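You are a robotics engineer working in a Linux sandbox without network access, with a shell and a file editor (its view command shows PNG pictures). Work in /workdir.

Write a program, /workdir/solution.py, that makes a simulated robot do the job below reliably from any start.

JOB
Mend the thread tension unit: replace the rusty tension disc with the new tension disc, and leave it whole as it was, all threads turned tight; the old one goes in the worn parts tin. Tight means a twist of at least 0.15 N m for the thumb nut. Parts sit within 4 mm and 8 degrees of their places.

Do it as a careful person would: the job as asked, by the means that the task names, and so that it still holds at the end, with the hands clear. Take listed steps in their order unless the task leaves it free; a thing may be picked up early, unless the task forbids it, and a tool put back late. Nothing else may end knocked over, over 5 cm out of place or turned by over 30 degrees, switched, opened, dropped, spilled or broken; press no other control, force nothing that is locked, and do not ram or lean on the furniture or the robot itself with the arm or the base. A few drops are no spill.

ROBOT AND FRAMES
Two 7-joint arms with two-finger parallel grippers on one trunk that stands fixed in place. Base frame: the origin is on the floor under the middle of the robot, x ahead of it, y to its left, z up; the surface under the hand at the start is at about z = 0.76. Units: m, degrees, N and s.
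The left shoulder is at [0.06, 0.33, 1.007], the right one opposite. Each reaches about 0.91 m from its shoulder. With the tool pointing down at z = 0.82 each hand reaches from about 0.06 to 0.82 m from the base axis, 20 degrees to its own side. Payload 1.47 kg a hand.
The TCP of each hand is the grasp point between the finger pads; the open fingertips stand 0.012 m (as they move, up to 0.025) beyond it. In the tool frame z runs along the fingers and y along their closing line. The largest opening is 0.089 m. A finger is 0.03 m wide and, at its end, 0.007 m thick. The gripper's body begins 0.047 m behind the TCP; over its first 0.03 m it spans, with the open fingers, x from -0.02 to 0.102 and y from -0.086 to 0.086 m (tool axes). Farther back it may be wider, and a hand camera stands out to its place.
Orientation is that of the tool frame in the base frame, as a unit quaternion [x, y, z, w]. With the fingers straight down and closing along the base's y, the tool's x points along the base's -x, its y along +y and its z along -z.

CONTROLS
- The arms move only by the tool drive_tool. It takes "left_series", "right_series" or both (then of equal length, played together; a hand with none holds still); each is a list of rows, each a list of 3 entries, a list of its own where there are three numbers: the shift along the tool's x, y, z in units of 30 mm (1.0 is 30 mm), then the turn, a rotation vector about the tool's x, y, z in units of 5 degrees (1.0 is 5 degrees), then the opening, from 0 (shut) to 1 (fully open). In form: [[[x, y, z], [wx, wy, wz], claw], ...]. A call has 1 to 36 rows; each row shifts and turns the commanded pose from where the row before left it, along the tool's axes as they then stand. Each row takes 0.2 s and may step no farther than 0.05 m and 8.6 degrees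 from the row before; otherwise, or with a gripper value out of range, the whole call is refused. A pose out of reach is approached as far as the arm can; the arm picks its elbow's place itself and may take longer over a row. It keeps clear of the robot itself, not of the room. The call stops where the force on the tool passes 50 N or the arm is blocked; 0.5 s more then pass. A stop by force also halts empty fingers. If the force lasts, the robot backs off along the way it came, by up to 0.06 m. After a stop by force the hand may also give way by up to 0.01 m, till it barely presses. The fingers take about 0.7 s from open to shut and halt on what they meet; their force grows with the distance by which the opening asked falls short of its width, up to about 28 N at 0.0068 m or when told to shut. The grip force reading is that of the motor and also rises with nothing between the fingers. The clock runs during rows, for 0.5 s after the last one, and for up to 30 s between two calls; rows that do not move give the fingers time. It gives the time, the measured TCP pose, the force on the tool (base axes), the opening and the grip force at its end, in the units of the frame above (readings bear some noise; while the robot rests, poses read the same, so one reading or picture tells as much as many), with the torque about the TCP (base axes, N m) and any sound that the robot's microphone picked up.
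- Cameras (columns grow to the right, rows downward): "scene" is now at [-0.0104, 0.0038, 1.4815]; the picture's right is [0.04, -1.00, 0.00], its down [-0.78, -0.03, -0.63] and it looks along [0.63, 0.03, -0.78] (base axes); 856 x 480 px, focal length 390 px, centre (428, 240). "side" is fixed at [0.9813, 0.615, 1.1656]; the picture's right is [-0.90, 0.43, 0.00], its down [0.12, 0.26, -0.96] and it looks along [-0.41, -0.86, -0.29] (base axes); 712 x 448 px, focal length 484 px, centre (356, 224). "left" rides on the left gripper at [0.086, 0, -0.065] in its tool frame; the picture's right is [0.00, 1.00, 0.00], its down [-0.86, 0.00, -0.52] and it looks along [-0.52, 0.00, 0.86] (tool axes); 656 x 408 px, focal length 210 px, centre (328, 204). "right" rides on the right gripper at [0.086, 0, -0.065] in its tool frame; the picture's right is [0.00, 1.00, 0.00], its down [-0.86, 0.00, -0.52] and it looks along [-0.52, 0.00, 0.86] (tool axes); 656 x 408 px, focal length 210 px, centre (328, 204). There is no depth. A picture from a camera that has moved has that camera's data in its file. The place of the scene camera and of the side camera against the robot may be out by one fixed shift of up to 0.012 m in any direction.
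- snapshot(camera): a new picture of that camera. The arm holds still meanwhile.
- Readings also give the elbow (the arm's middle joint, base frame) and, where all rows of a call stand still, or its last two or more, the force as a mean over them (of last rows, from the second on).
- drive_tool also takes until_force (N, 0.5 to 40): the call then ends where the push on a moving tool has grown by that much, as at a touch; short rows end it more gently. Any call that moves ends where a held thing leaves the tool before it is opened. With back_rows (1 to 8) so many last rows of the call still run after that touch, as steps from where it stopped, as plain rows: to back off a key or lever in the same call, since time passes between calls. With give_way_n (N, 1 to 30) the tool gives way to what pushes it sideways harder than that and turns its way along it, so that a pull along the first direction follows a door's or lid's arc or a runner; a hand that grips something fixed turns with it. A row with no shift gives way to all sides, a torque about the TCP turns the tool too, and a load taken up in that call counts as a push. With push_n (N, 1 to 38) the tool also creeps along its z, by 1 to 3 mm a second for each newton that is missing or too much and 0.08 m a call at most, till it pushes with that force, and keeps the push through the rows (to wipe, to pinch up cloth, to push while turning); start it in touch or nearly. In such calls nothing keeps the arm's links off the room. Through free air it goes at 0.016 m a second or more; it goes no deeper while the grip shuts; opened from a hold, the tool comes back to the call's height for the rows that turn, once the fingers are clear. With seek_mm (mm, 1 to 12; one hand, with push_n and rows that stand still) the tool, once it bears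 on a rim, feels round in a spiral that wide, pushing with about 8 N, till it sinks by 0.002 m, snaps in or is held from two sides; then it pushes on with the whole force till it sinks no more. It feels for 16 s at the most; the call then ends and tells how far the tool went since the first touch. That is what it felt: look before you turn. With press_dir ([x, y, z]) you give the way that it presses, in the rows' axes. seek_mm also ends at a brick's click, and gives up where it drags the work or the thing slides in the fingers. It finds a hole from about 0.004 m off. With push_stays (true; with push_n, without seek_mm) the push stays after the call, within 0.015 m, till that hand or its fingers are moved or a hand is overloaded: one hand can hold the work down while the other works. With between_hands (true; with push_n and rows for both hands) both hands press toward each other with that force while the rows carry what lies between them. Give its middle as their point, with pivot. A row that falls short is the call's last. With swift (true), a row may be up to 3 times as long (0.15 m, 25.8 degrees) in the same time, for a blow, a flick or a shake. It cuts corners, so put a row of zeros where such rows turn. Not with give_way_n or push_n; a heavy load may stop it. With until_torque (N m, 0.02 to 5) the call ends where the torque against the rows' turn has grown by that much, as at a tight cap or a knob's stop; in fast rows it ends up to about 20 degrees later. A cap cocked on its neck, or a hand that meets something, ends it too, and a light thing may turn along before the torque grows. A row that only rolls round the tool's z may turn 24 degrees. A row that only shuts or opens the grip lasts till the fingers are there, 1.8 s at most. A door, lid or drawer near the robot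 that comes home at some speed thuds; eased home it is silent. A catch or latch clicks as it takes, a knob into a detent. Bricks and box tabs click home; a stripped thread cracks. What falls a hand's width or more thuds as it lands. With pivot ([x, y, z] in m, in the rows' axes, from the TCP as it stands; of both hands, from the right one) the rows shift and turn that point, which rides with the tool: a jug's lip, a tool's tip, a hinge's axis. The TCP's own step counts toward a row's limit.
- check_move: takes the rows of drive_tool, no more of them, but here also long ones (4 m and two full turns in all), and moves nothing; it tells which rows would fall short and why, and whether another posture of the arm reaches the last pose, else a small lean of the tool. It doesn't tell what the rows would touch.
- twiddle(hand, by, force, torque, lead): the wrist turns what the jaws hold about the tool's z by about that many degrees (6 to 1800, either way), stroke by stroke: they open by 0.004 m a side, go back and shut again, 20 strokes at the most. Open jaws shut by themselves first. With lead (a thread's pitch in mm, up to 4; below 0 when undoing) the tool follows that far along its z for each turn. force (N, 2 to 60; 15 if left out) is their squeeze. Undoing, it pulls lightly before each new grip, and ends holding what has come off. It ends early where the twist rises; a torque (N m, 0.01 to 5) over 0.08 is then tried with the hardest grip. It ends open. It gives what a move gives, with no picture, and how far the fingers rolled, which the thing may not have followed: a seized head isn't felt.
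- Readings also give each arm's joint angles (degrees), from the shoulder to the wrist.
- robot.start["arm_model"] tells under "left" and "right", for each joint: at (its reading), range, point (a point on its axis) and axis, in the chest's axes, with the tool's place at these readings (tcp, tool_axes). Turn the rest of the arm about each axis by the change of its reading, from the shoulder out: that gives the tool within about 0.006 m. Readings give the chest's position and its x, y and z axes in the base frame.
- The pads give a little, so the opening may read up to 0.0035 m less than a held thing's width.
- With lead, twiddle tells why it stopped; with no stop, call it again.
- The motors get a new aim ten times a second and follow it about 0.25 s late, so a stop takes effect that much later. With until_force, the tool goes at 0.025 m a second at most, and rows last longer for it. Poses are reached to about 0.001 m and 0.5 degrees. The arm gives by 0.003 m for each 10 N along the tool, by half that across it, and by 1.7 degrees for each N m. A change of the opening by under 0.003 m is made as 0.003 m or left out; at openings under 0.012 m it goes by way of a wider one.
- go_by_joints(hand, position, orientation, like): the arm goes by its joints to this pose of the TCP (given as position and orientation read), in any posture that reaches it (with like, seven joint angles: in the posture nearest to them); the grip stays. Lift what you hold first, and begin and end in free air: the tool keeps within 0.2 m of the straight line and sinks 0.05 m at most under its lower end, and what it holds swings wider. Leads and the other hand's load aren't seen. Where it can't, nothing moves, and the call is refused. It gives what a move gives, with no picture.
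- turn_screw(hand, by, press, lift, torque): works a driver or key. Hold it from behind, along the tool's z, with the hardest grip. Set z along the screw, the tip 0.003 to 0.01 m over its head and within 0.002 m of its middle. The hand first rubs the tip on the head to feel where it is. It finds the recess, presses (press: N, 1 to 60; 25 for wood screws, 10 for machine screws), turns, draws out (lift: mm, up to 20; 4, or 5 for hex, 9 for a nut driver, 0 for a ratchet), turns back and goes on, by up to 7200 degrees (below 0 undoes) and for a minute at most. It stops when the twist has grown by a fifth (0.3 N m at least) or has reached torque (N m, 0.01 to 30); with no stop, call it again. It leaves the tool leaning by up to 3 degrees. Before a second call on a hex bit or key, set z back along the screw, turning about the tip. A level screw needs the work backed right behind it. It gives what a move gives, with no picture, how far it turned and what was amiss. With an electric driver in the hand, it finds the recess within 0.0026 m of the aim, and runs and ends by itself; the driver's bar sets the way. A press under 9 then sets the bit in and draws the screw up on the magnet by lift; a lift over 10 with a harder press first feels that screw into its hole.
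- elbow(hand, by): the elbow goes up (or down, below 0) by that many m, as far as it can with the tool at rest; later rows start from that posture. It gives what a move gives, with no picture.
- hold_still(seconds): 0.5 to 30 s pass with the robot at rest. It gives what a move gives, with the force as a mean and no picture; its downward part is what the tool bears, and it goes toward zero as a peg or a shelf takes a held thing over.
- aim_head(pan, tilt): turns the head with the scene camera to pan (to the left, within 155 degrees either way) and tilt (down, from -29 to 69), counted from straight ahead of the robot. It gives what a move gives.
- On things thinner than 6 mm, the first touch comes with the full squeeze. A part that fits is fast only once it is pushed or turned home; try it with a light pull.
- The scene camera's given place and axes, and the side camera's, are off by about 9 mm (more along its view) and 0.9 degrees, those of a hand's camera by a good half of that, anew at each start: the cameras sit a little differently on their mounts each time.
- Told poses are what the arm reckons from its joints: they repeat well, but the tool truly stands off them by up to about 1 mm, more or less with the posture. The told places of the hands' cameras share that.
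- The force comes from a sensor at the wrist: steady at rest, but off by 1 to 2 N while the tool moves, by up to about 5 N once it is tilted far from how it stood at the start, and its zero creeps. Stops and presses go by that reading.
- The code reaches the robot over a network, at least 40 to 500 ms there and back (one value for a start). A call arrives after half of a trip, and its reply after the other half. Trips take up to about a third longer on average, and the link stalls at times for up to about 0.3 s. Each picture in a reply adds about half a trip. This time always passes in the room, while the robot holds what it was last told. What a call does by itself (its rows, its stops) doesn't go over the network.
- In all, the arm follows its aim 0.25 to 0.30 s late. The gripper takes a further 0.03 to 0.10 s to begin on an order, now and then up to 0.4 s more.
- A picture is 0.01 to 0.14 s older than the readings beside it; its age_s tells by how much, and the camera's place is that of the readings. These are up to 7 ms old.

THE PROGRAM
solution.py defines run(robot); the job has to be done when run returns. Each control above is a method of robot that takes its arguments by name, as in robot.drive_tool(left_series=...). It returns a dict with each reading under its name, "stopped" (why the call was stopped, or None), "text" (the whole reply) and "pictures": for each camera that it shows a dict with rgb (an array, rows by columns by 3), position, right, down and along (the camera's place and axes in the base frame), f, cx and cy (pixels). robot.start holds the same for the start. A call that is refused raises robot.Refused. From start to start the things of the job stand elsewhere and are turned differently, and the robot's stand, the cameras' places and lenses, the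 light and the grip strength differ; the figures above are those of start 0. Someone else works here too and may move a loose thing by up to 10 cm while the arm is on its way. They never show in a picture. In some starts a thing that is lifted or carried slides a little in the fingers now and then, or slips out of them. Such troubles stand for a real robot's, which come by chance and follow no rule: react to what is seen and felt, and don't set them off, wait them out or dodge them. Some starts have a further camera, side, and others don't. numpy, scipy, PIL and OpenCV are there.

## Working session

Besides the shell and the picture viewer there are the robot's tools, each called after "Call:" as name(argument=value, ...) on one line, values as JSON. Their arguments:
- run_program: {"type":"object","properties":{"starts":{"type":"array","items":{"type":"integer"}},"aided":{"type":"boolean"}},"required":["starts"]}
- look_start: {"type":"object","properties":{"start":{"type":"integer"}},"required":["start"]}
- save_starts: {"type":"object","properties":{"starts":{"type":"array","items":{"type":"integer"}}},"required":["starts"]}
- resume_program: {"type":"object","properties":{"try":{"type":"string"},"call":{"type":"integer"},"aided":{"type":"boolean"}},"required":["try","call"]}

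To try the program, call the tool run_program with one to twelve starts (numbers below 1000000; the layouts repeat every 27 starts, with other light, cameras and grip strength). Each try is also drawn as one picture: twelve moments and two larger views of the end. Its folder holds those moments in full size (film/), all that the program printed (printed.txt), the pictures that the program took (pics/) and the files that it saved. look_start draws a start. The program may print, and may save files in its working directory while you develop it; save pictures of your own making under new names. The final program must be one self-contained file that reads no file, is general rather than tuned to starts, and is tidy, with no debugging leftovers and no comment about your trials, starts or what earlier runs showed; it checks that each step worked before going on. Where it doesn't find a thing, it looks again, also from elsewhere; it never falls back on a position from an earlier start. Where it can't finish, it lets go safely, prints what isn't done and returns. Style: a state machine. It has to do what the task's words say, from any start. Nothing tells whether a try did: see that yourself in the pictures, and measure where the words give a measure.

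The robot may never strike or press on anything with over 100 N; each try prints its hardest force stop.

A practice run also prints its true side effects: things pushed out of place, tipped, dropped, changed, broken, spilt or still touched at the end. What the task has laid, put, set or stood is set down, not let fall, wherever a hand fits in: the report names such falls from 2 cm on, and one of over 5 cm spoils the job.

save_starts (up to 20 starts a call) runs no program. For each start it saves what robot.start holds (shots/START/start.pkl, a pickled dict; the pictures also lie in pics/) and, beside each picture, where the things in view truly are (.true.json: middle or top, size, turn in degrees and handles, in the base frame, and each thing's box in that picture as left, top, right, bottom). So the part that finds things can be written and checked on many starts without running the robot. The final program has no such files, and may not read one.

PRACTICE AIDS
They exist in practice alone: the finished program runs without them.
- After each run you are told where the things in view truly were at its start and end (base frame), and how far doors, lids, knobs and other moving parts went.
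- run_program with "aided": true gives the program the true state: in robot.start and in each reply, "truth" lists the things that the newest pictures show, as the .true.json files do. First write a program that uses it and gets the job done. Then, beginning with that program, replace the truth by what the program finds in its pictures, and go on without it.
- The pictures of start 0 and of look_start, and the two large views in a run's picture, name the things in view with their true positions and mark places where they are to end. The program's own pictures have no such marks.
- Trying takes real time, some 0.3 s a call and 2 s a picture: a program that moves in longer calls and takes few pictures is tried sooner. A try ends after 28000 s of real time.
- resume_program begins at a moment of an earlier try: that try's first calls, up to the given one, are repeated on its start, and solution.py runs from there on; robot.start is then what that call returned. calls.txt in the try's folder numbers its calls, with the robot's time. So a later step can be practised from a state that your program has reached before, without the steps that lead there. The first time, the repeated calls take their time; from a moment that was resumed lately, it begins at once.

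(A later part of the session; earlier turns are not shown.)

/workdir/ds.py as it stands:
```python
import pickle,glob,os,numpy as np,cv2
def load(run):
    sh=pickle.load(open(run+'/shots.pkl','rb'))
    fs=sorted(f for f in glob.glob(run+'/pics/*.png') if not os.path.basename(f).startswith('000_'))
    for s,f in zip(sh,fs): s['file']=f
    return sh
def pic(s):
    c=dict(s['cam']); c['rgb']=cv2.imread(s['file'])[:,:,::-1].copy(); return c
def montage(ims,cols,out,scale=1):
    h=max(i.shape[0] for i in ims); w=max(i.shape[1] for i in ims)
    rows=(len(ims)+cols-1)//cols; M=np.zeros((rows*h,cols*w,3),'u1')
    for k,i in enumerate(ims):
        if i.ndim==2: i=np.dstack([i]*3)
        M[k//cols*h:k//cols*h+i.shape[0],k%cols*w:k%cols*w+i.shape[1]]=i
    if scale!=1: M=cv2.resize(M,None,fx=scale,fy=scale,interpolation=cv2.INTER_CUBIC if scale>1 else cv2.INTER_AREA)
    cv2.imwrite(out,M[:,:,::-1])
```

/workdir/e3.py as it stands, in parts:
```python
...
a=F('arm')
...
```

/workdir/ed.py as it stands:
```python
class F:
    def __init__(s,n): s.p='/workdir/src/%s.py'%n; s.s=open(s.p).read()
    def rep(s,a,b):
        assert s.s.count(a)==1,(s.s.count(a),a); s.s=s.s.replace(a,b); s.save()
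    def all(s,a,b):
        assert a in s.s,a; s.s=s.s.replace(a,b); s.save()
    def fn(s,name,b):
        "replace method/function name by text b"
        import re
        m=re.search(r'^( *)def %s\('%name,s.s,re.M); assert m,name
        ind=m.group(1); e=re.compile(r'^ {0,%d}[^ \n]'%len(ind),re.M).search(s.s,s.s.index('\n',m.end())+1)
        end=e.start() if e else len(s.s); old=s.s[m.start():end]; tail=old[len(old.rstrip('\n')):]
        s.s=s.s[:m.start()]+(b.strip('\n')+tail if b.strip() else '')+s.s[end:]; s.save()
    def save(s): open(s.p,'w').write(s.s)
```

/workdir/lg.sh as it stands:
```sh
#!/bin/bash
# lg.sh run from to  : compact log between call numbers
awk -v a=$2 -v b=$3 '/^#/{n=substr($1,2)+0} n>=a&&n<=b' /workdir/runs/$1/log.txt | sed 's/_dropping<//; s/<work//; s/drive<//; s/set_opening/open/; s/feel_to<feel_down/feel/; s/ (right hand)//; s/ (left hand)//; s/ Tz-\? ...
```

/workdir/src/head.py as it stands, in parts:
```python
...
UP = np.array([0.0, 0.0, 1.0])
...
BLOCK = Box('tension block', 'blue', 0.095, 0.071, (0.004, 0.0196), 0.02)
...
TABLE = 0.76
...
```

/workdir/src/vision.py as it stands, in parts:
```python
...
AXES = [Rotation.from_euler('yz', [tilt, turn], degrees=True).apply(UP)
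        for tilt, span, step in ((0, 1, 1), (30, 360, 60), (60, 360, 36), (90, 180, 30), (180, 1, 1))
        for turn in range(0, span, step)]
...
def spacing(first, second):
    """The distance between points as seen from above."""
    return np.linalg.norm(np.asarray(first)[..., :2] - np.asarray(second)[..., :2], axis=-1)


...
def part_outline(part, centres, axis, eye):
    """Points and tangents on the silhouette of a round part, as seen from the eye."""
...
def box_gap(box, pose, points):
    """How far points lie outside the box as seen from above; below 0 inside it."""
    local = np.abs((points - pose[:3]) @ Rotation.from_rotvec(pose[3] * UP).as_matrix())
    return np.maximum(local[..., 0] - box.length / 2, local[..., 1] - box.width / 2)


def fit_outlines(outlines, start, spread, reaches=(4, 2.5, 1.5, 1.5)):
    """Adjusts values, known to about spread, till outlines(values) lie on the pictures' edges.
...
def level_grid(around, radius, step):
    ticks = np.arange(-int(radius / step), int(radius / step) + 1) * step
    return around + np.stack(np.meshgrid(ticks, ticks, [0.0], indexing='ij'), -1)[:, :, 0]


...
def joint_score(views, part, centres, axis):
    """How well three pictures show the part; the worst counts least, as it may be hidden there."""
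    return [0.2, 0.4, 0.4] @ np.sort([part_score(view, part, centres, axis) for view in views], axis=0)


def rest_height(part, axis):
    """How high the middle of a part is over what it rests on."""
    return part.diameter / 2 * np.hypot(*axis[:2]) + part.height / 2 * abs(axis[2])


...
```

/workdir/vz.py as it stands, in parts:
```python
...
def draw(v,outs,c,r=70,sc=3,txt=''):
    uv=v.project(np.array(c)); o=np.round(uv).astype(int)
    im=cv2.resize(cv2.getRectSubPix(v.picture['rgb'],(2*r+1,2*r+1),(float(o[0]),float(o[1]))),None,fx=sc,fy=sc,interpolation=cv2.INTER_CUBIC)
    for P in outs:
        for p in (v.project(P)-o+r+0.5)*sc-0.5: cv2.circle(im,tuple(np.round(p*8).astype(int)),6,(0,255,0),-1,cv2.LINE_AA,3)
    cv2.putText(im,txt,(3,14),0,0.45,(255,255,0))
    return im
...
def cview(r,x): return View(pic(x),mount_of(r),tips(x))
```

```bash
cd /workdir && ./lg.sh 021_start4 66 200 200 | grep -v "^   box"; cat runs/021_start4/printed.txt
```

```text
#66 snap 7 left look<views_from<search<_lie 
#67 132s move<go<travel<views_from l [620.4, 52.0, 950.2] ln-0.1,0.0 yw161 j6 F[0.0, 0.0, -0.1] w88.7/0  
#68 snap 8 left look<views_from<search<_lie 
#69 134s move<go<travel<views_from l [620.7, 52.2, 949.0] ln0.1,0.1 yw36 j-113 F[0.5, 0.3, -0.2] w88.7/0  
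#70 snap 9 left look<views_from<search<_lie 
   rough thumb nut 0.6682461733889072 [0.6556 0.0634 0.7725]
#71 138s move<go<travel<views_from l [650.6, 39.4, 872.4] ln-0.2,0.2 yw30 j-119 F[0.1, -0.2, -0.3] w88.7/0  
#72 snap 10 left look<views_from<search<_lie 
#73 140s move<go<travel<views_from l [651.1, 40.3, 873.0] ln0.1,-0.1 yw148 j-9 F[0.1, 0.0, -0.3] w88.7/0  
#74 snap 11 left look<views_from<search<_lie 
#75 142s move<go<travel<views_from l [650.3, 39.7, 872.7] ln-0.2,-0.3 yw-83 j111 F[0.1, 0.1, -0.3] w88.7/0  
#76 snap 12 left look<views_from<search<_lie 
   close thumb nut 0.7314298280455023 [0.6554 0.0628 0.7674] [0.0164 0.0137 0.9998]
   LIE
#77 146s move<go<travel<hover l [650.5, 40.0, 873.1] ln0.3,-0.2 yw-83 j111 F[-0.2, 0.2, -0.3] w38.1/0  
#78 149s move<go<travel<hover l [651.0, 40.2, 873.4] ln-0.1,0.1 yw6 j-141 F[0.2, 0.3, -0.4] w38.1/0  
#79 150s move<go<travel<hover l [625.1, 61.5, 873.3] ln15.7,0.3 yw2 j-135 F[-0.2, -0.6, 0.1] w38.1/0  
#80 152s move<go<grasp l [650.2, 61.9, 824.5] ln15.9,0.9 yw3 j-133 F[-0.6, -1.1, 0.9] w38.1/0  nut[650, 95, 767] y-160
#81 154s feel_to<descend<grasp l [649.3, 62.8, 799.6] ln15.9,0.9 yw3 j-132 F[-0.5, -0.4, 1.0] w38.1/0 STOP 8: force nut[641, 147, 767] y-160
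#82 155s feel_to<descend<grasp l [649.4, 62.5, 799.6] ln15.9,0.9 yw3 j-132 F[-1.3, 0.0, 1.4] w38.1/0 STOP 2: force 
#83 156s rest<recover l [649.4, 62.5, 799.6] ln15.9,0.9 yw3 j-132 F[-1.1, 0.2, 1.5] w38.1/0  
#84 157s open<let_go<recover l [649.3, 62.5, 799.5] ln15.9,0.9 yw3 j-132 F[-0.4, -0.7, 0.0] w50.0/0  
#85 159s lift<rise<lift_clear<let_go l [649.4, 62.4, 872.7] ln15.9,0.8 yw3 j-135 F[-0.3, -0.7, 0.0] w50.0/0  
#86 160s move<go<travel<hover_over_stud l [710.6, 77.2, 874.2] ln0.1,0.0 yw6 j-147 F[0.3, -0.6, 0.3] w50.0/0  
#87 snap 13 left look<hover_over_stud<probe 
#88 162s move<go<feel_top<probe l [710.6, 78.3, 878.7] ln0.2,0.1 yw6 j-147 F[0.4, -0.4, -0.3] w11.2/0  
#89 163s open<feel_top<probe l [710.5, 78.4, 878.6] ln0.2,0.1 yw6 j-147 F[0.2, -0.4, -0.4] w11.2/0  
#90 165s feel<feel_top<probe l [710.7, 78.7, 847.8] ln0.2,0.1 yw6 j-147 F[0.0, 0.1, 0.5] w11.2/0 STOP 10: force 
#91 166s feel<feel_top<probe l [710.7, 78.4, 847.8] ln0.2,0.1 yw6 j-147 F[-0.4, -0.2, 0.4] w11.2/0 STOP 2: force 
#92 168s lift<feel_top<probe l [710.5, 78.0, 872.3] ln0.2,0.0 yw6 j-147 F[-0.3, 0.3, -0.9] w11.2/0  
   rise spring -0.00020000000000003695
#93 169s move<go<travel<hover_over_stud l [710.7, 78.5, 875.5] ln-0.0,0.1 yw43 j-112 F[0.2, -0.2, -0.3] w25.2/0  
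#94 snap 14 left look<hover_over_stud<take_off 
#95 172s feel_to<descend<take_off l [711.3, 79.3, 835.1] ln-0.0,0.1 yw43 j-112 F[0.1, -0.3, -0.7] w25.2/0  
#96 173s open<take_off l [711.3, 79.2, 835.1] ln-0.0,0.1 yw43 j-112 F[0.1, -0.4, -0.6] w13.9/18  spr[711, 80, 813] y-97
#97 175s lift<rise<lift_clear<take_off l [711.3, 79.2, 872.2] ln-0.0,0.1 yw43 j-112 F[0.0, -0.3, -0.3] w13.9/18  spr[711, 79, 850] y-97
#98 176s move<go<travel<hover l [711.4, 79.3, 872.2] ln-0.0,0.1 yw43 j-112 F[0.0, -0.3, -0.4] w13.9/18  
#99 179s move<go<travel<hover l [710.8, 79.0, 872.5] ln-0.3,-0.1 yw-160 j38 F[0.0, -0.3, -0.4] w13.9/18  
#100 180s move<go<travel<hover l [678.0, 152.9, 871.7] ln-0.3,-0.2 yw-160 j31 F[0.3, -0.4, -0.2] w13.9/18  spr[678, 153, 849] y60
#101 183s move<go<_toss<<lambda> l [678.4, 153.5, 872.8] ln40.4,14.6 yw-160 j78 F[-1.1, -3.1, 1.0] Tz0.26 w13.9/18  spr[695, 159, 858] y72 t49
#102 187s feel<_toss<<lambda> l [678.2, 153.2, 805.0] ln40.4,14.7 yw-160 j82 F[-1.4, -2.9, 1.1] Tz0.23 w13.9/18  spr[695, 159, 790] y72 t49
   TOSS spring
#103 188s open<_toss<<lambda> l [678.2, 153.2, 805.0] ln40.4,14.7 yw-160 j82 F[-1.4, -2.8, 1.2] Tz0.22 w23.1/0  spr[701, 149, 767] y-76 t90
#104 189s rest<recover l [678.2, 153.2, 805.0] ln40.4,14.7 yw-160 j82 F[-1.4, -2.9, 1.1] Tz0.23 w23.1/0  spr[700, 150, 767] y-76 t90
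#105 190s open<let_go<recover l [678.2, 153.2, 805.0] ln40.4,14.7 yw-160 j82 F[-1.5, -2.7, 1.3] Tz0.20 w35.2/0  
#106 192s lift<rise<lift_clear<let_go l [677.7, 153.1, 872.5] ln40.4,14.6 yw-160 j77 F[-1.0, -3.0, 0.8] Tz0.25 w35.2/0  
#107 195s move<go<lift_clear<let_go l [677.3, 153.3, 873.1] ln0.2,-0.2 yw-160 j31 F[0.2, -0.2, -0.4] w35.2/0  
#108 196s move<go<travel<views_from l [710.2, 79.1, 949.4] ln0.1,0.0 yw-160 j40 F[-0.3, -0.6, -0.2] w88.7/0  
#109 199s move<go<travel<views_from l [709.9, 79.5, 949.7] ln0.0,-0.2 yw-76 j124 F[0.2, -0.5, -0.8] w88.7/0  
#110 200s move<go<travel<views_from l [710.2, 79.4, 950.2] ln0.0,-0.2 yw-76 j124 F[0.1, -0.2, -0.6] w88.7/0  
#111 snap 15 left look<views_from<search<_lie 
#112 202s move<go<travel<views_from l [709.7, 79.7, 950.2] ln-0.0,-0.2 yw160 j2 F[-0.4, 0.0, 0.2] w88.7/0  
#113 snap 16 left look<views_from<search<_lie 
#114 204s move<go<travel<views_from l [709.5, 79.4, 949.0] ln0.1,0.1 yw45 j-112 F[0.2, 0.0, -0.2] w88.7/0 left hand out of reach, approached as far as the arm can: row 6 (row 6: the arm is stretched; 
#115 snap 17 left look<views_from<search<_lie 
   rough spring 0.7929833160771087 [0.701  0.1491 0.7684]
#116 210s move<go<travel<views_from l [708.7, 78.5, 872.7] ln-0.2,-0.1 yw37 j-118 F[0.7, -0.7, -0.5] w88.7/0  
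#117 snap 18 left look<views_from<search<_lie 
#118 212s move<go<travel<views_from l [711.9, 78.8, 872.9] ln-0.1,-0.3 yw156 j-6 F[0.3, -0.1, -0.2] w88.7/0  
#119 snap 19 left look<views_from<search<_lie 
#120 214s move<go<travel<views_from l [711.9, 79.0, 873.2] ln0.0,0.0 yw-78 j115 F[0.1, -0.2, -0.3] w88.7/0  
#121 snap 20 left look<views_from<search<_lie 
   close spring 0.6456945267051337 [0.6984 0.1484 0.7673] [0.9448 0.3275 0.0129]
#122 219s move<go<travel<hover l [711.9, 78.8, 873.0] ln0.0,0.0 yw-79 j115 F[0.1, -0.4, -0.4] w27.5/0  
#123 221s move<go<travel<hover l [711.7, 78.4, 872.4] ln-0.1,-0.0 yw-161 j35 F[0.3, -0.5, -0.9] w27.5/0  
#124 222s move<go<travel<hover l [707.5, 152.3, 872.8] ln-0.2,-0.2 yw-161 j28 F[0.1, -0.2, -1.0] w27.5/0  
#125 223s move<go<grasp l [707.7, 151.6, 822.2] ln-0.2,-0.0 yw-161 j28 F[0.4, -0.8, -0.2] w27.5/0  
#126 225s feel_to<descend<grasp l [707.9, 151.5, 804.9] ln-0.2,-0.0 yw-161 j28 F[-0.3, 0.2, 0.3] w27.5/0 STOP 6: force 
#127 226s feel_to<descend<grasp l [707.9, 151.3, 804.9] ln-0.2,-0.0 yw-161 j28 F[0.4, 0.0, 0.2] w27.5/0 STOP 2: force 
#128 227s rest<recover l [708.0, 151.3, 804.9] ln-0.1,-0.0 yw-161 j28 F[0.4, -0.4, -0.3] w27.5/0  
#129 228s open<let_go<recover l [707.8, 152.3, 805.2] ln-0.1,-0.0 yw-161 j28 F[0.4, -0.5, -0.5] w42.3/0  
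#130 230s lift<rise<lift_clear<let_go l [708.0, 152.1, 872.3] ln-0.1,-0.0 yw-161 j29 F[-0.2, -0.2, -1.1] w42.3/0  
#131 231s move<go<travel<hover_over_stud l [710.9, 79.0, 875.5] ln0.0,0.0 yw-167 j30 F[0.0, -0.7, -0.2] w42.3/0  
#132 snap 21 left look<hover_over_stud<probe 
#133 232s move<go<feel_top<probe l [710.7, 78.6, 878.7] ln-0.1,-0.1 yw-167 j30 F[0.0, -0.1, -0.6] w10.4/0  
#134 233s open<feel_top<probe l [710.7, 78.5, 878.6] ln-0.1,-0.1 yw-167 j31 F[0.1, -0.2, -0.5] w10.4/0  
#135 237s feel<feel_top<probe l [710.9, 78.8, 832.0] ln-0.1,-0.1 yw-167 j30 F[0.2, -0.1, 0.2] w10.4/0 STOP 14: force 
#136 238s feel<feel_top<probe l [710.9, 78.8, 832.1] ln-0.1,-0.1 yw-167 j30 F[0.4, -0.2, 0.0] w10.4/0 STOP 2: force 
#137 239s lift<feel_top<probe l [710.9, 79.4, 872.8] ln0.0,-0.1 yw-167 j31 F[0.1, -0.5, -0.6] w10.4/0  
   rise pressure disc 9.99999999999196e-05
#138 241s move<go<travel<hover_over_stud l [710.6, 79.0, 875.0] ln0.2,-0.1 yw52 j-103 F[0.3, -0.6, 0.0] w42.3/0  
#139 snap 22 left look<hover_over_stud<take_off 
#140 245s feel_to<descend<take_off l [710.8, 78.6, 826.6] ln0.3,-0.0 yw53 j-102 F[0.4, -0.2, -0.2] w42.3/0  
#141 246s open<take_off l [710.6, 78.7, 826.6] ln0.1,0.1 yw53 j-102 F[-0.3, 0.2, 0.0] w32.0/28  
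#142 247s lift<shed_old_disc<take_off l [710.3, 78.9, 838.9] ln0.3,-0.0 yw53 j-102 F[0.2, -0.2, -0.7] w32.0/28  cup[711, 80, 815] y-97
#143 snap 23 left look<shed_old_disc<take_off cup[711, 80, 816] y-97
#144 249s lift<rise<lift_clear<take_off l [710.9, 77.8, 872.9] ln0.3,-0.0 yw53 j-102 F[0.1, -0.3, -0.8] w32.0/28  cup[711, 79, 849] y-97
#145 251s move<go<travel<hover l [638.0, 1.3, 873.5] ln0.2,-0.1 yw53 j-93 F[0.3, -0.5, -0.7] w32.0/28  cup[639, 2, 850] y-97
#146 253s move<go<travel<hover l [638.7, 0.8, 873.4] ln0.0,0.0 yw-150 j54 F[0.3, -0.8, -0.6] w32.0/28  cup[638, 1, 850] y61
#147 254s move<go<travel<hover l [631.5, -5.8, 873.3] ln-0.0,0.1 yw-150 j55 F[0.4, -0.3, -0.8] w32.0/28  cup[631, -6, 849] y61
#148 257s move<go<_toss<<lambda> l [631.4, -7.0, 872.9] ln44.2,25.6 yw-150 j108 F[-1.4, -3.6, 0.4] Tz0.31 w32.0/28  cup[650, 4, 862] y83 t63
#149 262s feel<_toss<<lambda> l [631.1, -6.8, 804.5] ln44.2,25.7 yw-150 j113 F[-1.3, -3.5, 1.0] Tz0.30 w32.0/28  cup[649, 4, 793] y83 t63
   TOSS pressure disc
#150 263s open<_toss<<lambda> l [631.1, -6.9, 804.6] ln44.2,25.6 yw-150 j113 F[-1.2, -3.8, 1.4] Tz0.36 w40.8/0  cup[671, 17, 764] y61
#151 264s rest<recover l [631.1, -6.9, 804.6] ln44.2,25.6 yw-150 j113 F[-1.3, -4.0, 1.5] Tz0.36 w40.8/0  
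#152 265s open<let_go<recover l [631.1, -6.9, 804.6] ln44.2,25.6 yw-150 j113 F[-1.6, -3.9, 1.6] Tz0.34 w52.9/0  
#153 266s lift<rise<lift_clear<let_go l [630.9, -6.7, 872.1] ln44.1,25.6 yw-150 j108 F[-1.8, -3.4, 0.9] Tz0.25 w52.9/0  
#154 270s move<go<lift_clear<let_go l [630.2, -8.3, 873.1] ln0.0,-0.1 yw-150 j55 F[-0.5, -1.0, 0.0] w52.9/0  
#155 271s move<go<travel<views_from l [632.6, -8.2, 950.0] ln0.1,-0.2 yw-84 j118 F[0.2, -0.4, -0.3] w88.7/0  
#156 snap 24 left look<views_from<search<_lie 
#157 274s move<go<travel<views_from l [632.1, -7.8, 949.8] ln0.0,0.0 yw158 j6 F[0.2, -0.2, -0.5] w88.7/0  
#158 snap 25 left look<views_from<search<_lie 
#159 276s move<go<travel<views_from l [632.4, -7.7, 949.5] ln0.1,0.0 yw32 j-113 F[0.0, -0.5, -0.5] w88.7/0  
#160 snap 26 left look<views_from<search<_lie 
   rough pressure disc 0.747951114642117 [0.6716 0.0165 0.7608]
#161 278s move<go<travel<views_from l [664.5, 22.0, 871.8] ln-0.2,0.2 yw29 j-119 F[0.3, 0.0, -1.0] w88.7/0  
#162 snap 27 left look<views_from<search<_lie 
#163 280s move<go<travel<views_from l [665.4, 22.2, 872.3] ln-0.0,-0.1 yw148 j-8 F[-0.1, -0.4, -0.1] w88.7/0  
#164 snap 28 left look<views_from<search<_lie 
#165 283s move<go<travel<views_from l [665.7, 21.7, 872.4] ln0.0,-0.2 yw-84 j112 F[0.2, -0.1, -0.4] w88.7/0  
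#166 snap 29 left look<views_from<search<_lie 
   close pressure disc 0.7116869154226575 [0.6712 0.016  0.7638] [ 0.0132 -0.2118  0.9772]
#167 288s move<go<travel<hover l [671.5, 16.3, 872.9] ln-0.0,0.3 yw60 j-90 F[0.0, -0.3, -0.2] w45.2/0  
#168 289s move<go<grasp l [670.9, 16.3, 822.1] ln-0.0,0.3 yw60 j-90 F[0.4, -0.3, -0.5] w45.2/0  
#169 291s feel_to<descend<grasp l [671.1, 16.1, 786.8] ln-0.0,0.3 yw60 j-90 F[0.1, -0.4, -0.8] w45.2/0  
#170 292s open<grasp l [671.3, 16.5, 787.4] ln0.1,0.2 yw60 j-90 F[0.2, -0.5, -0.3] w32.0/28  cup[672, 17, 764] y61
#171 294s lift<rise<lift_clear<grasp l [670.6, 16.1, 872.1] ln-0.0,0.3 yw60 j-90 F[0.1, -0.6, -0.7] w32.0/28  cup[671, 17, 849] y61
#172 295s move<go<travel<hover l [623.4, -13.3, 872.7] ln0.2,-0.1 yw50 j-94 F[0.7, 0.0, -0.7] w32.0/28  cup[624, -13, 849] y52
#173 snap 30 left look<put_aside<_toss<<lambda> cup[624, -14, 849] y51
#174 297s move<go<set_down<put_aside l [623.5, -14.3, 817.7] ln0.2,-0.2 yw50 j-95 F[-0.1, -0.1, -0.1] w32.0/28  cup[624, -14, 794] y51
#175 299s feel<set_down<put_aside l [623.0, -14.2, 787.6] ln0.0,-0.1 yw50 j-95 F[-0.2, -0.6, 0.2] w32.0/28 STOP 10: force cup[624, -14, 764] y51
#176 300s open<let_go<put_aside<_toss l [623.0, -14.2, 787.5] ln0.0,-0.1 yw50 j-95 F[-0.2, -0.7, -0.3] w43.5/0  
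#177 302s lift<rise<lift_clear<let_go l [623.3, -13.8, 872.7] ln0.2,-0.2 yw50 j-95 F[0.2, -0.3, -0.6] w43.5/0  
#178 304s move<go<travel<hover_over_stud l [710.1, 78.7, 873.8] ln-0.2,-0.1 yw46 j-111 F[0.2, 0.3, -0.4] w51.7/0  
#179 snap 31 left look<hover_over_stud<take_off 
#180 308s feel_to<descend<take_off l [710.1, 78.0, 815.5] ln-0.2,-0.1 yw46 j-110 F[0.5, -0.5, -0.6] w51.7/0  
#181 309s open<take_off l [710.1, 78.1, 815.9] ln-0.2,-0.1 yw46 j-110 F[-0.4, 0.1, -0.4] w39.6/28  old[711, 80, 795] y-97 t1
#182 312s lift<rise<lift_clear<take_off l [710.6, 78.2, 872.4] ln-0.2,-0.2 yw46 j-110 F[0.3, -0.2, -0.9] w39.6/28  old[712, 80, 852] y-97 t1
#183 313s move<go<travel<hover l [710.6, 78.4, 872.2] ln-0.2,-0.2 yw46 j-110 F[0.1, -0.3, -0.8] w39.6/28  
#184 314s move<go<travel<hover l [710.7, 78.7, 872.4] ln0.3,0.2 yw100 j-59 F[0.2, -0.6, -0.7] w39.6/28  old[711, 81, 852] y-42 t2
#185 316s move<go<travel<hover l [748.9, 138.3, 871.6] ln0.0,0.0 yw100 j-64 F[0.8, -0.7, -0.5] w39.6/28 left hand out of reach, approached as far as the arm can: row 3 (row 3: the arm is stretched; sh
#186 317s rest<recover l [749.0, 138.1, 872.1] ln0.2,0.0 yw100 j-64 F[0.5, -0.6, -0.3] w39.6/28  
#187 318s move<go<travel<hover l [710.8, 78.6, 873.5] ln0.0,0.0 yw100 j-59 F[-0.3, -0.6, -0.9] w39.6/28  old[711, 80, 853] y-42 t1
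#188 320s move<go<travel<hover l [711.5, 77.8, 873.4] ln0.4,0.1 yw163 j2 F[0.3, -0.3, -0.7] w39.6/28  old[710, 79, 853] y21 t1
#189 321s move<go<travel<hover l [555.7, 181.2, 872.9] ln0.4,0.1 yw163 j-3 F[0.1, -0.3, -0.8] w39.6/28  old[554, 182, 852] y21 t1
#190 snap 32 left look<discard<_toss<<lambda> 
#191 323s move<go<set_down<discard l [552.2, 182.8, 820.4] ln0.4,0.1 yw163 j-5 F[0.3, -0.5, -0.7] w39.6/28  old[551, 184, 800] y21 t1
#192 325s feel<set_down<discard l [552.2, 182.7, 788.9] ln0.2,0.1 yw163 j-5 F[0.3, -0.3, 0.1] w39.6/28 STOP 10: force old[551, 184, 768] y21 t1
#193 327s open<let_go<discard<_toss l [552.2, 182.7, 788.9] ln0.2,0.1 yw163 j-5 F[0.2, -0.3, -0.4] w46.4/0  old[551, 183, 768] y21
#194 329s lift<rise<lift_clear<let_go l [551.8, 182.6, 873.6] ln0.4,0.1 yw163 j-3 F[-0.2, -0.1, -0.4] w46.4/0  
#195 snap 33 left look<discard<_toss<<lambda> 
#196 330s lift<withdraw<<lambda> l [551.8, 182.6, 873.2] ln0.2,0.1 yw163 j-3 F[-0.1, -0.2, -0.3] w46.4/0  
#197 332s move<withdraw<<lambda> l [440.7, 215.7, 1008.9] ln0.1,-0.1 yw163 j3 F[-0.1, -0.3, -0.8] w46.4/0  
PUT_ASIDE: tossed
GRASP: something is in the way of the fingers
PUT_ASIDE: tossed
GRASP: something is in the way of the fingers
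PUT_ASIDE: tossed
DISCARD: the hand did not get to its place (None)
The tension unit is mended.
```

```bash
cd /workdir && python3 - <<'E'
from vz import *
r='runs/021_start4'; sh=load(r)
montage([pic(sh[i])['rgb'] for i in (10,11,18,19,20,16)],2,'/tmp/a.png')
E
```

```text
(no output)
```

View /tmp/a.png

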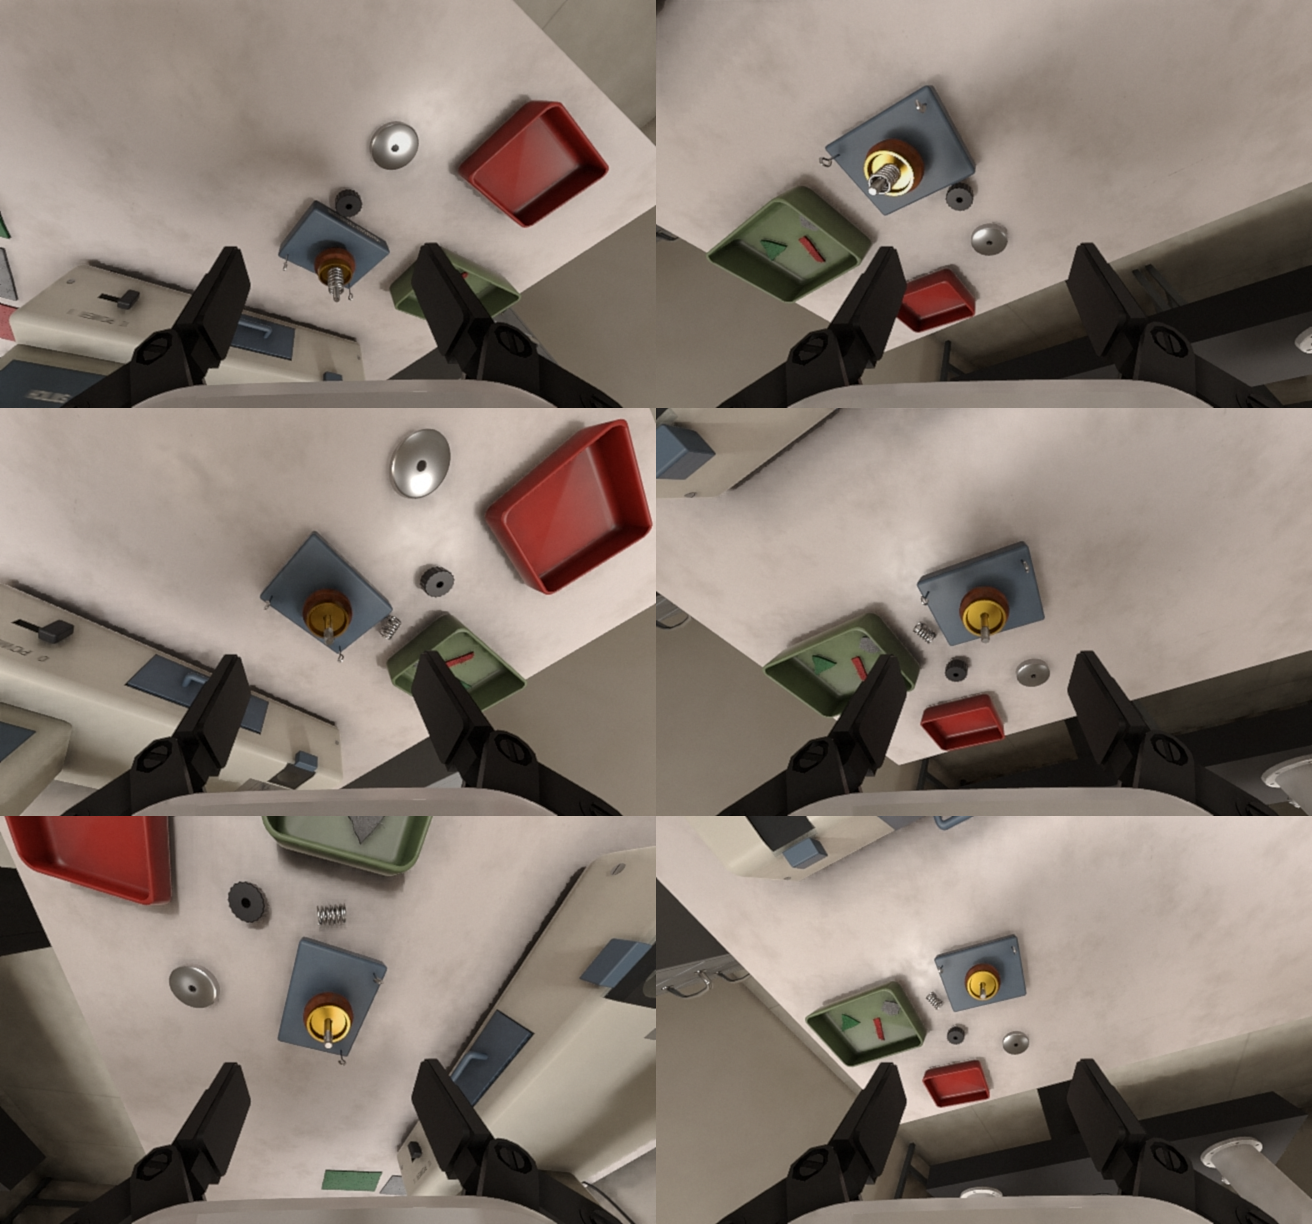

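```bash
cd /workdir && cat drops.py; python3 drops.py runs/01[0-8]_* 2>&1 | cut -c1-260 | head -70
```

```text
import re,sys
for d in sys.argv[1:]:
    L=open(d+'/log.txt').read().replace('_dropping<','').split('\n'); blk=(0,0)
    for i,l in enumerate(L):
        m=re.search(r'blk\[(-?\d+), (-?\d+)',l)
        if m: blk=(int(m.group(1)),int(m.group(2)))
        if 'INJECT' in l or 'left the tool' in l and 'INJECT' not in ''.join(L[i-3:i]):
            st={}; pos=[0,0,0]; tag=''
            for x in L[i:i+7]:
                mm=re.match(r'#(\d+) \d+s (\S+) [lr] \[([^\]]*)\]',x)
                if mm and not tag: pos=[round(float(v)) for v in mm.group(3).split(',')]; tag=mm.group(1)+' '+'<'.join(mm.group(2).split('<')[1:])
                for k,a,b,c,y,t in re.findall(r'(\w{3})\[(-?\d+), (-?\d+), (-?\d+)\] y(-?\d+) t(\d+)',x):
                    if k not in('blk','tin'): st[k]=(int(a),int(b),int(c),int(t))
            name=l.split()[1] if 'INJECT' in l else 'REAL'
            key={'thumb':['nut'],'spring':['spr'],'pressure':['cup'],'new':['old','new']}.get(name,list(st))
            print(d[9:],name,tag,'tcp-blk',(pos[0]-blk[0],pos[1]-blk[1],pos[2]),[(k,v[0]-blk[0],v[1]-blk[1],v[2],'t%d'%v[3]) for k,v in st.items() if k in key])
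start5 REAL 90 lift<take<go tcp-blk (658, -156, 872) [('cup', 659, -157, 803, 't0')]
start7 REAL 58 lift<park<go tcp-blk (595, -158, 814) [('nut', 595, -159, 767, 't0')]
Traceback (most recent call last):
  File "/workdir/drops.py", line 3, in <module>
    L=open(d+'/log.txt').read().replace('_dropping<','').split('\n'); blk=(0,0)
      ~~~~^^^^^^^^^^^^^^
FileNotFoundError: [Errno 2] No such file or directory: 'runs/014_start9/log.txt'
```

```bash
cd /workdir && python3 drops.py $(for d in runs/01[0-9]_* runs/02*; do [ -f $d/log.txt ] && echo $d; done) 2>&1 | grep REAL | cut -c1-260 | head -70; ls runs | cut -c1-3 | uniq -c | tr '\n' ' '; grep -l "left the tool" runs/*/log.txt | wc -l
```

```text
start5 REAL 90 lift<take<go tcp-blk (658, -156, 872) [('cup', 659, -157, 803, 't0')]
start7 REAL 58 lift<park<go tcp-blk (595, -158, 814) [('nut', 595, -159, 767, 't0')]
start13 REAL 265 lift<rise<lift_clear<pick tcp-blk (133, -190, 874) [('new', 125, -178, 764, 't0')]
start21 REAL 91 lift<rise<lift_clear<take_off tcp-blk (0, -3, 846) [('old', 0, 0, 795, 't0')]
start23 REAL 51 move<go<travel<hover tcp-blk (35, -82, 873) [('nut', 34, -82, 767, 't0')]
start0 REAL 189 move<go<travel tcp-blk (0, -148, 874) [('cup', 40, -27, 776, 't91'), ('nut', -33, -117, 767, 't0')]
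start2 REAL 126 lift<rise<lift_clear tcp-blk (-112, -90, 862) [('new', -107, -82, 764, 't0')]
start2 REAL 275 thread_on<fit<work tcp-blk (8, 5, 858) [('spr', 12, 3, 814, 't90')]
      1 003       1 004       3 005       1 006       1 007       1 008       1 009       1 010       1 011       1 012      12 013       1 014       1 015       2 016      12 017       6 018       8 019       1 020       6 021 7
```

```bash
cd /workdir && cat t_loc.py | head -40; python3 - <<'E'
from vz import *
sh=load('runs/021_start6')
for k,t in sh[14]['truth'].items(): print(k,t)
for r in sorted(glob.glob('runs/021*')):
    sh=load(r); print(r,len(sh),sum('views_from' in x['tag'] for x in sh))
E
```

```text
exec(open('/workdir/vz.py').read())
import glob
for r in sorted(glob.glob('runs/019_start*')):
    sh=[x for x in load(r) if 'views_round<search<' in x['tag']]
    for i in range(len(sh)-2):
        S=sh[i:i+3]; P=np.array([x['last'][x['camera']+'_position'] for x in S])
        if np.ptp(P,axis=0).max()>0.005: continue
        vs=[cview(r,x) for x in S]; T=S[-1]['truth']
        b=find_box(vs[0],BLOCK,np.r_[T['blk']['centre'][:2],TABLE],0.05)[0]
        for k,part in K.items():
            c=np.array(T[k]['centre'])
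            if spacing(c,b)<0.01: c=None
            g=level_grid(np.r_[P[0,:2],TABLE],0.18,0.002).reshape(-1,3); g[box_gap(BLOCK,b,g)<0,2]+=0.02
            ok=spacing(g,b)>0.018
            for kk in K:
                if kk!=k: ok&=spacing(g,T[kk]['centre'])>K[kk].diameter/2
            t=time.time(); s,p,a=locate_part(vs,part,g[ok]); t=time.time()-t
            near=c is not None and spacing(c,P[0])<0.18
            print(r[9:],S[0]['n'],k,'%.1fs %.2f'%(t,s),'' if p is None else 'tilt %d'%np.degrees(np.arccos(a[2])),('TRUE t%d z%d d%d err'%(T[k]['tilt'],c[2]*1000,1000*spacing(c,P[0])),None if p is None else ((p-c)*1000).round(1)) if near else '')
blk {'name': 'tension block', 'centre': [0.703, -0.28, 0.796], 'size': [0.096, 0.072, 0.072], 'yaw': -43.0, 'tilt': 0, 'foot_top_z': [0.76, 0.832]}
new {'name': 'new tension disc', 'centre': [0.723, -0.102, 0.764], 'size': [0.04, 0.04, 0.008], 'yaw': -34.0, 'tilt': 0, 'foot_top_z': [0.76, 0.768]}
cup {'name': 'brass pressure disc', 'centre': [0.703, -0.28, 0.803], 'size': [0.032, 0.032, 0.008], 'yaw': -43.0, 'tilt': 0, 'foot_top_z': [0.799, 0.807]}
spr {'name': 'tension spring', 'centre': [0.703, -0.28, 0.812], 'size': [0.014, 0.014, 0.021], 'yaw': -43.0, 'tilt': 0, 'foot_top_z': [0.802, 0.823]}
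nut {'name': 'thumb nut', 'centre': [0.636, -0.374, 0.773], 'size': [0.026, 0.026, 0.015], 'yaw': 131.0, 'tilt': 90, 'foot_top_z': [0.756, 0.79]}
old {'name': 'rusty tension disc', 'centre': [0.703, -0.28, 0.795], 'size': [0.04, 0.04, 0.008], 'yaw': -43.0, 'tilt': 0, 'foot_top_z': [0.791, 0.799]}
tin {'name': 'worn parts tin', 'centre': [0.567, 0.031, 0.771], 'size': [0.095, 0.075, 0.022], 'yaw': -61.0, 'tilt': 0, 'foot_top_z': [0.76, 0.782]}
runs/021_start0 60 45
runs/021_start1 31 24
runs/021_start10 61 42
runs/021_start4 34 18
runs/021_start6 87 66
runs/021_start8 39 30
```

```bash
cd /workdir && cat > trip.py <<'E'
from vz import *
def triples(pat='runs/021*'):
    out=[]
    for r in sorted(glob.glob(pat)):
        if not os.path.exists(r+'/shots.pkl'): continue
        sh=[x for x in load(r) if 'views_from' in x['tag']]
        for i in range(0,len(sh)-2,3):
            S=sh[i:i+3]; P=np.array([x['last'][x['camera']+'_position'] for x in S])
            if np.ptp(P,axis=0).max()>0.005: continue
            out.append((r,S,P[0]))
    return out
E
python3 - <<'E'
from trip import *
ims=[]
for r,S,P in triples():
    if P[2]>0.9: continue
    T=S[-1]['truth']
    for k in ('nut','cup'):
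        c=np.array(T[k]['centre'])
        if spacing(c,P)<0.07 and spacing(c,T['blk']['centre'])>0.02 and c[2]>0.7:
            for x in S: ims.append(draw(cview(r,x),[],c,35,3,'%s %d t%d'%(r[9:],x['n'],T[k]['tilt'])))
print(len(ims))
montage(ims[:54],9,'/tmp/a.png',0.85)
E
```

```text
66
```

View /tmp/a.png

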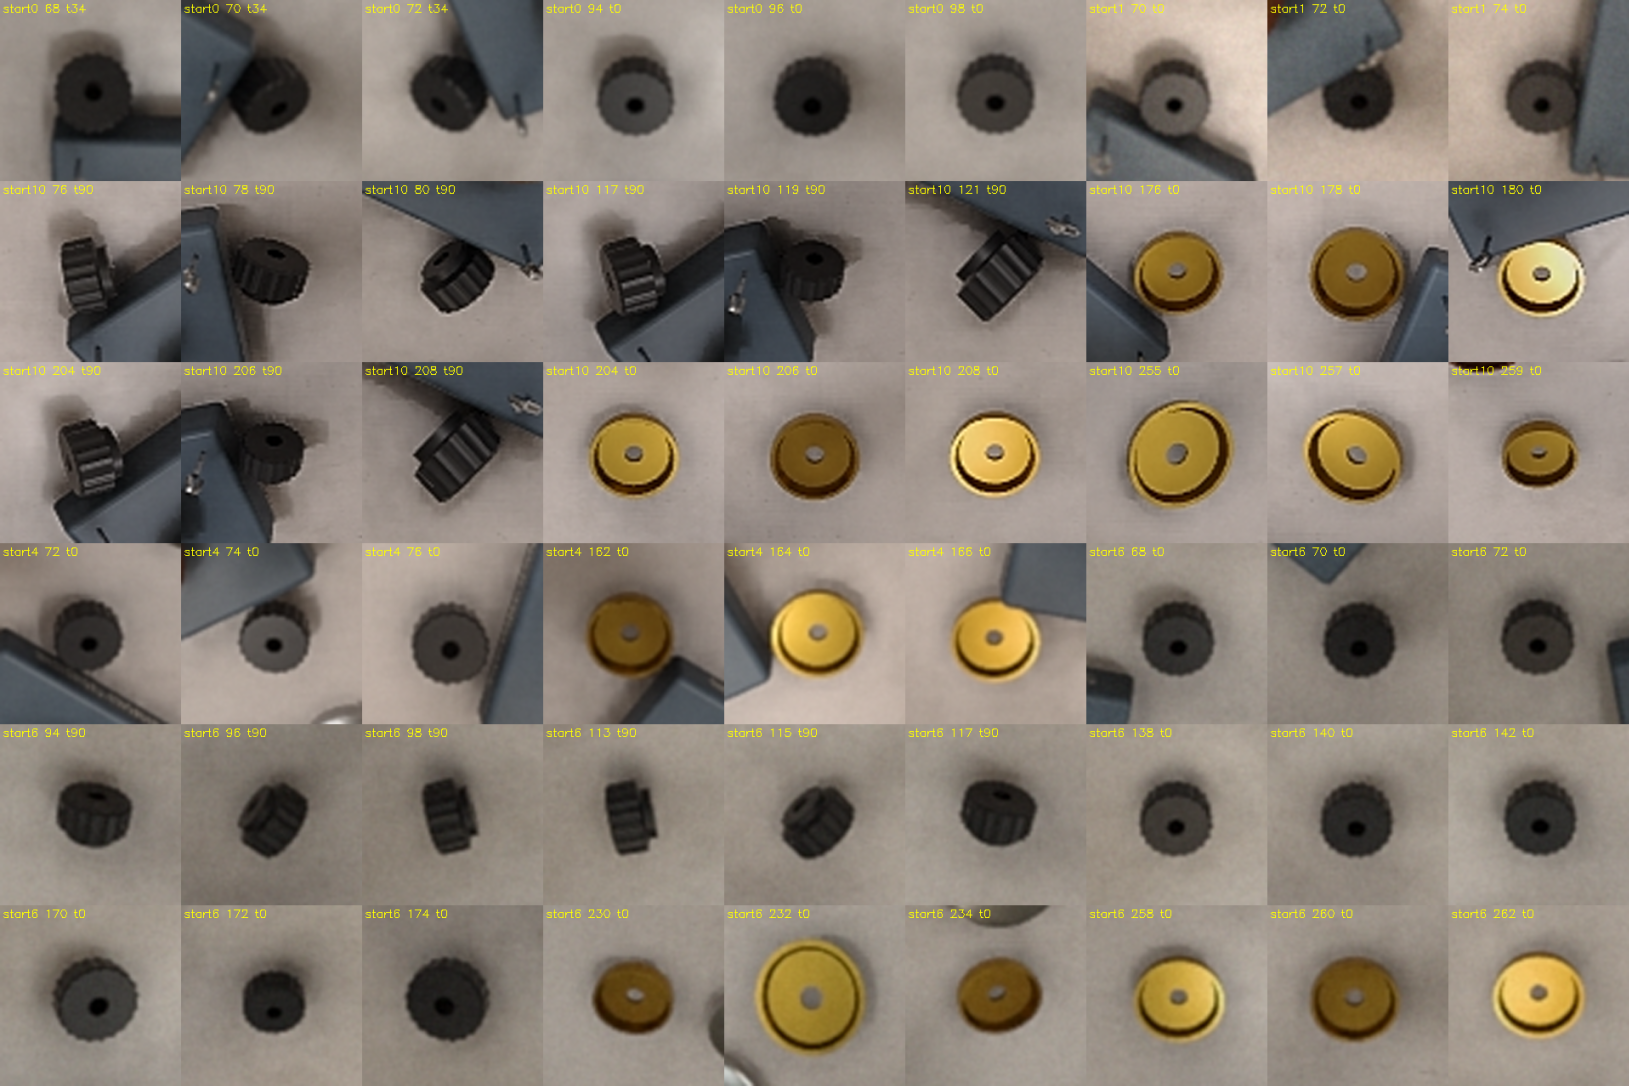

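```bash
cd /workdir && python3 - <<'E'
from ed import F
v=F('vision')
v.rep('''AXES = [Rotation.from_euler('yz', [tilt, turn], degrees=True).apply(UP)
        for tilt, span, step in ((0, 1, 1), (30, 360, 60), (60, 360, 36), (90, 180, 30), (180, 1, 1))
        for turn in range(0, span, step)]''','''AXES = [Rotation.from_euler('yz', [tilt, turn], degrees=True).apply(UP).round(9)
        for tilt, step in ((0, 360), (30, 60), (60, 36), (90, 30), (180, 360)) for turn in range(0, 360, step)]''')
v.fn('fit_pose','''
def fit_pose(views, part, centre, axis):
    """The score, middle and axis of a part close to this pose. One that stands or lies keeps its
    tilt; one that leans has to show it clearly."""
    leaning = 0 < abs(axis[2]) < 1

    def pose(values):
        return values[:3], Rotation.from_rotvec(values[3:]).apply(axis)

    spread = [0.003] * 3 + [0.3] * 3 if leaning else [0.003, 0.003, 1e-4, 1e-9, 1e-9, 0.3]
    values = fit_outlines(lambda trial: [(view, *part_outline(part, *pose(trial), view.eye)) for view in views],
                          [*centre, 0, 0, 0], spread, (4, 3, 2, 1.5))
    return joint_score(views, part, *pose(values)) * (1 - 0.08 * leaning), *pose(values)
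''')
E
cat > t_pose.py <<'E'
from trip import *
import sys
def floor_of(T,b,around,radius,step,k):
    g=level_grid(np.r_[around[:2],TABLE],radius,step).reshape(-1,3); g[box_gap(BLOCK,b,g)<0,2]+=0.02
    ok=spacing(g,b)>0.018
    for kk in K:
        if kk!=k: ok&=spacing(g,T[kk]['centre'])>0.015
    return g[ok]
def cases(pat):
    for r,S,P in triples(pat):
        if P[2]>0.9: continue
        T=S[-1]['truth']; vs=None
        for k,part in K.items():
            c=np.array(T[k]['centre'])
            if spacing(c,P)<0.075 and spacing(c,T['blk']['centre'])>0.02 and c[2]>0.7 and all(np.allclose(x['truth'][k]['centre'],c,atol=0.002) for x in S):
                vs=vs or [cview(r,x) for x in S]
                b=np.r_[T['blk']['centre'][:2],TABLE,np.radians(T['blk']['yaw'])]
                yield r,S,T,k,part,c,vs,b,P
def tl(a): return np.degrees(np.arccos(np.clip(a[2],-1,1)))
if __name__=='__main__':
  for r,S,T,k,part,c,vs,b,P in cases(sys.argv[1]):
    fl=floor_of(T,b,c,0.012,0.001,k); res={}
    for axis in AXES:
        cs=fl+rest_height(part,axis)*UP; sc=joint_score(vs,part,cs,axis); t=int(round(tl(axis)))
        if sc.max()>res.get(t,(0,))[0]: res[t]=(sc.max(),cs[sc.argmax()],axis)
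    out=[]
    for t,(s,cc,a) in res.items():
        f=fit_pose(vs,part,cc,a); out.append('%d:%.2f>%.2f%s'%(t,s,f[0],'(%d)'%tl(f[2]) if t in(30,60) else ''))
    print(r[9:],S[0]['n'],k,'T%d gap%d d%d'%(T[k]['tilt'],1000*box_gap(BLOCK,b,c),1000*spacing(c,P)),' '.join(out),flush=True)
E
nproc; python3 - <<'E'
import subprocess,glob
ps=[subprocess.Popen(['python3','t_pose.py',r],stdout=subprocess.PIPE,text=True,env={'OMP_NUM_THREADS':'1','PATH':'/usr/bin:/bin:/usr/local/bin'}) for r in sorted(glob.glob('runs/021*'))]
L=[l for p in ps for l in p.communicate()[0].strip().split('\n') if l]
print('\n'.join(sorted(L,key=lambda l:(l.split()[2],l.split()[3]))))
E
```

```text
2
Traceback (most recent call last):
  File "/workdir/t_pose.py", line 1, in <module>
    from trip import *
  File "/workdir/trip.py", line 1, in <module>
    from vz import *
  File "/workdir/vz.py", line 2, in <module>
    from ds import *
  File "/workdir/ds.py", line 1, in <module>
    import pickle,glob,os,numpy as np,cv2
ModuleNotFoundError: No module named 'cv2'
Traceback (most recent call last):
  File "/workdir/t_pose.py", line 1, in <module>
    from trip import *
  File "/workdir/trip.py", line 1, in <module>
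    from vz import *
  File "/workdir/vz.py", line 2, in <module>
    from ds import *
  File "/workdir/ds.py", line 1, in <module>
    import pickle,glob,os,numpy as np,cv2
ModuleNotFoundError: No module named 'cv2'
Traceback (most recent call last):
  File "/workdir/t_pose.py", line 1, in <module>
    from trip import *
  File "/workdir/trip.py", line 1, in <module>
    from vz import *
  File "/workdir/vz.py", line 2, in <module>
    from ds import *
  File "/workdir/ds.py", line 1, in <module>
    import pickle,glob,os,numpy as np,cv2
ModuleNotFoundError: No module named 'cv2'
Traceback (most recent call last):
  File "/workdir/t_pose.py", line 1, in <module>
    from trip import *
  File "/workdir/trip.py", line 1, in <module>
    from vz import *
  File "/workdir/vz.py", line 2, in <module>
    from ds import *
  File "/workdir/ds.py", line 1, in <module>
    import pickle,glob,os,numpy as np,cv2
ModuleNotFoundError: No module named 'cv2'
Traceback (most recent call last):
  File "/workdir/t_pose.py", line 1, in <module>
    from trip import *
  File "/workdir/trip.py", line 1, in <module>
    from vz import *
  File "/workdir/vz.py", line 2, in <module>
    from ds import *
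  File "/workdir/ds.py", line 1, in <module>
    import pickle,glob,os,numpy as np,cv2
ModuleNotFoundError: No module named 'cv2'
Traceback (most recent call last):
  File "/workdir/t_pose.py", line 1, in <module>
    from trip import *
  File "/workdir/trip.py", line 1, in <module>
    from vz import *
  File "/workdir/vz.py", line 2, in <module>
    from ds import *
  File "/workdir/ds.py", line 1, in <module>
    import pickle,glob,os,numpy as np,cv2
ModuleNotFoundError: No module named 'cv2'
```

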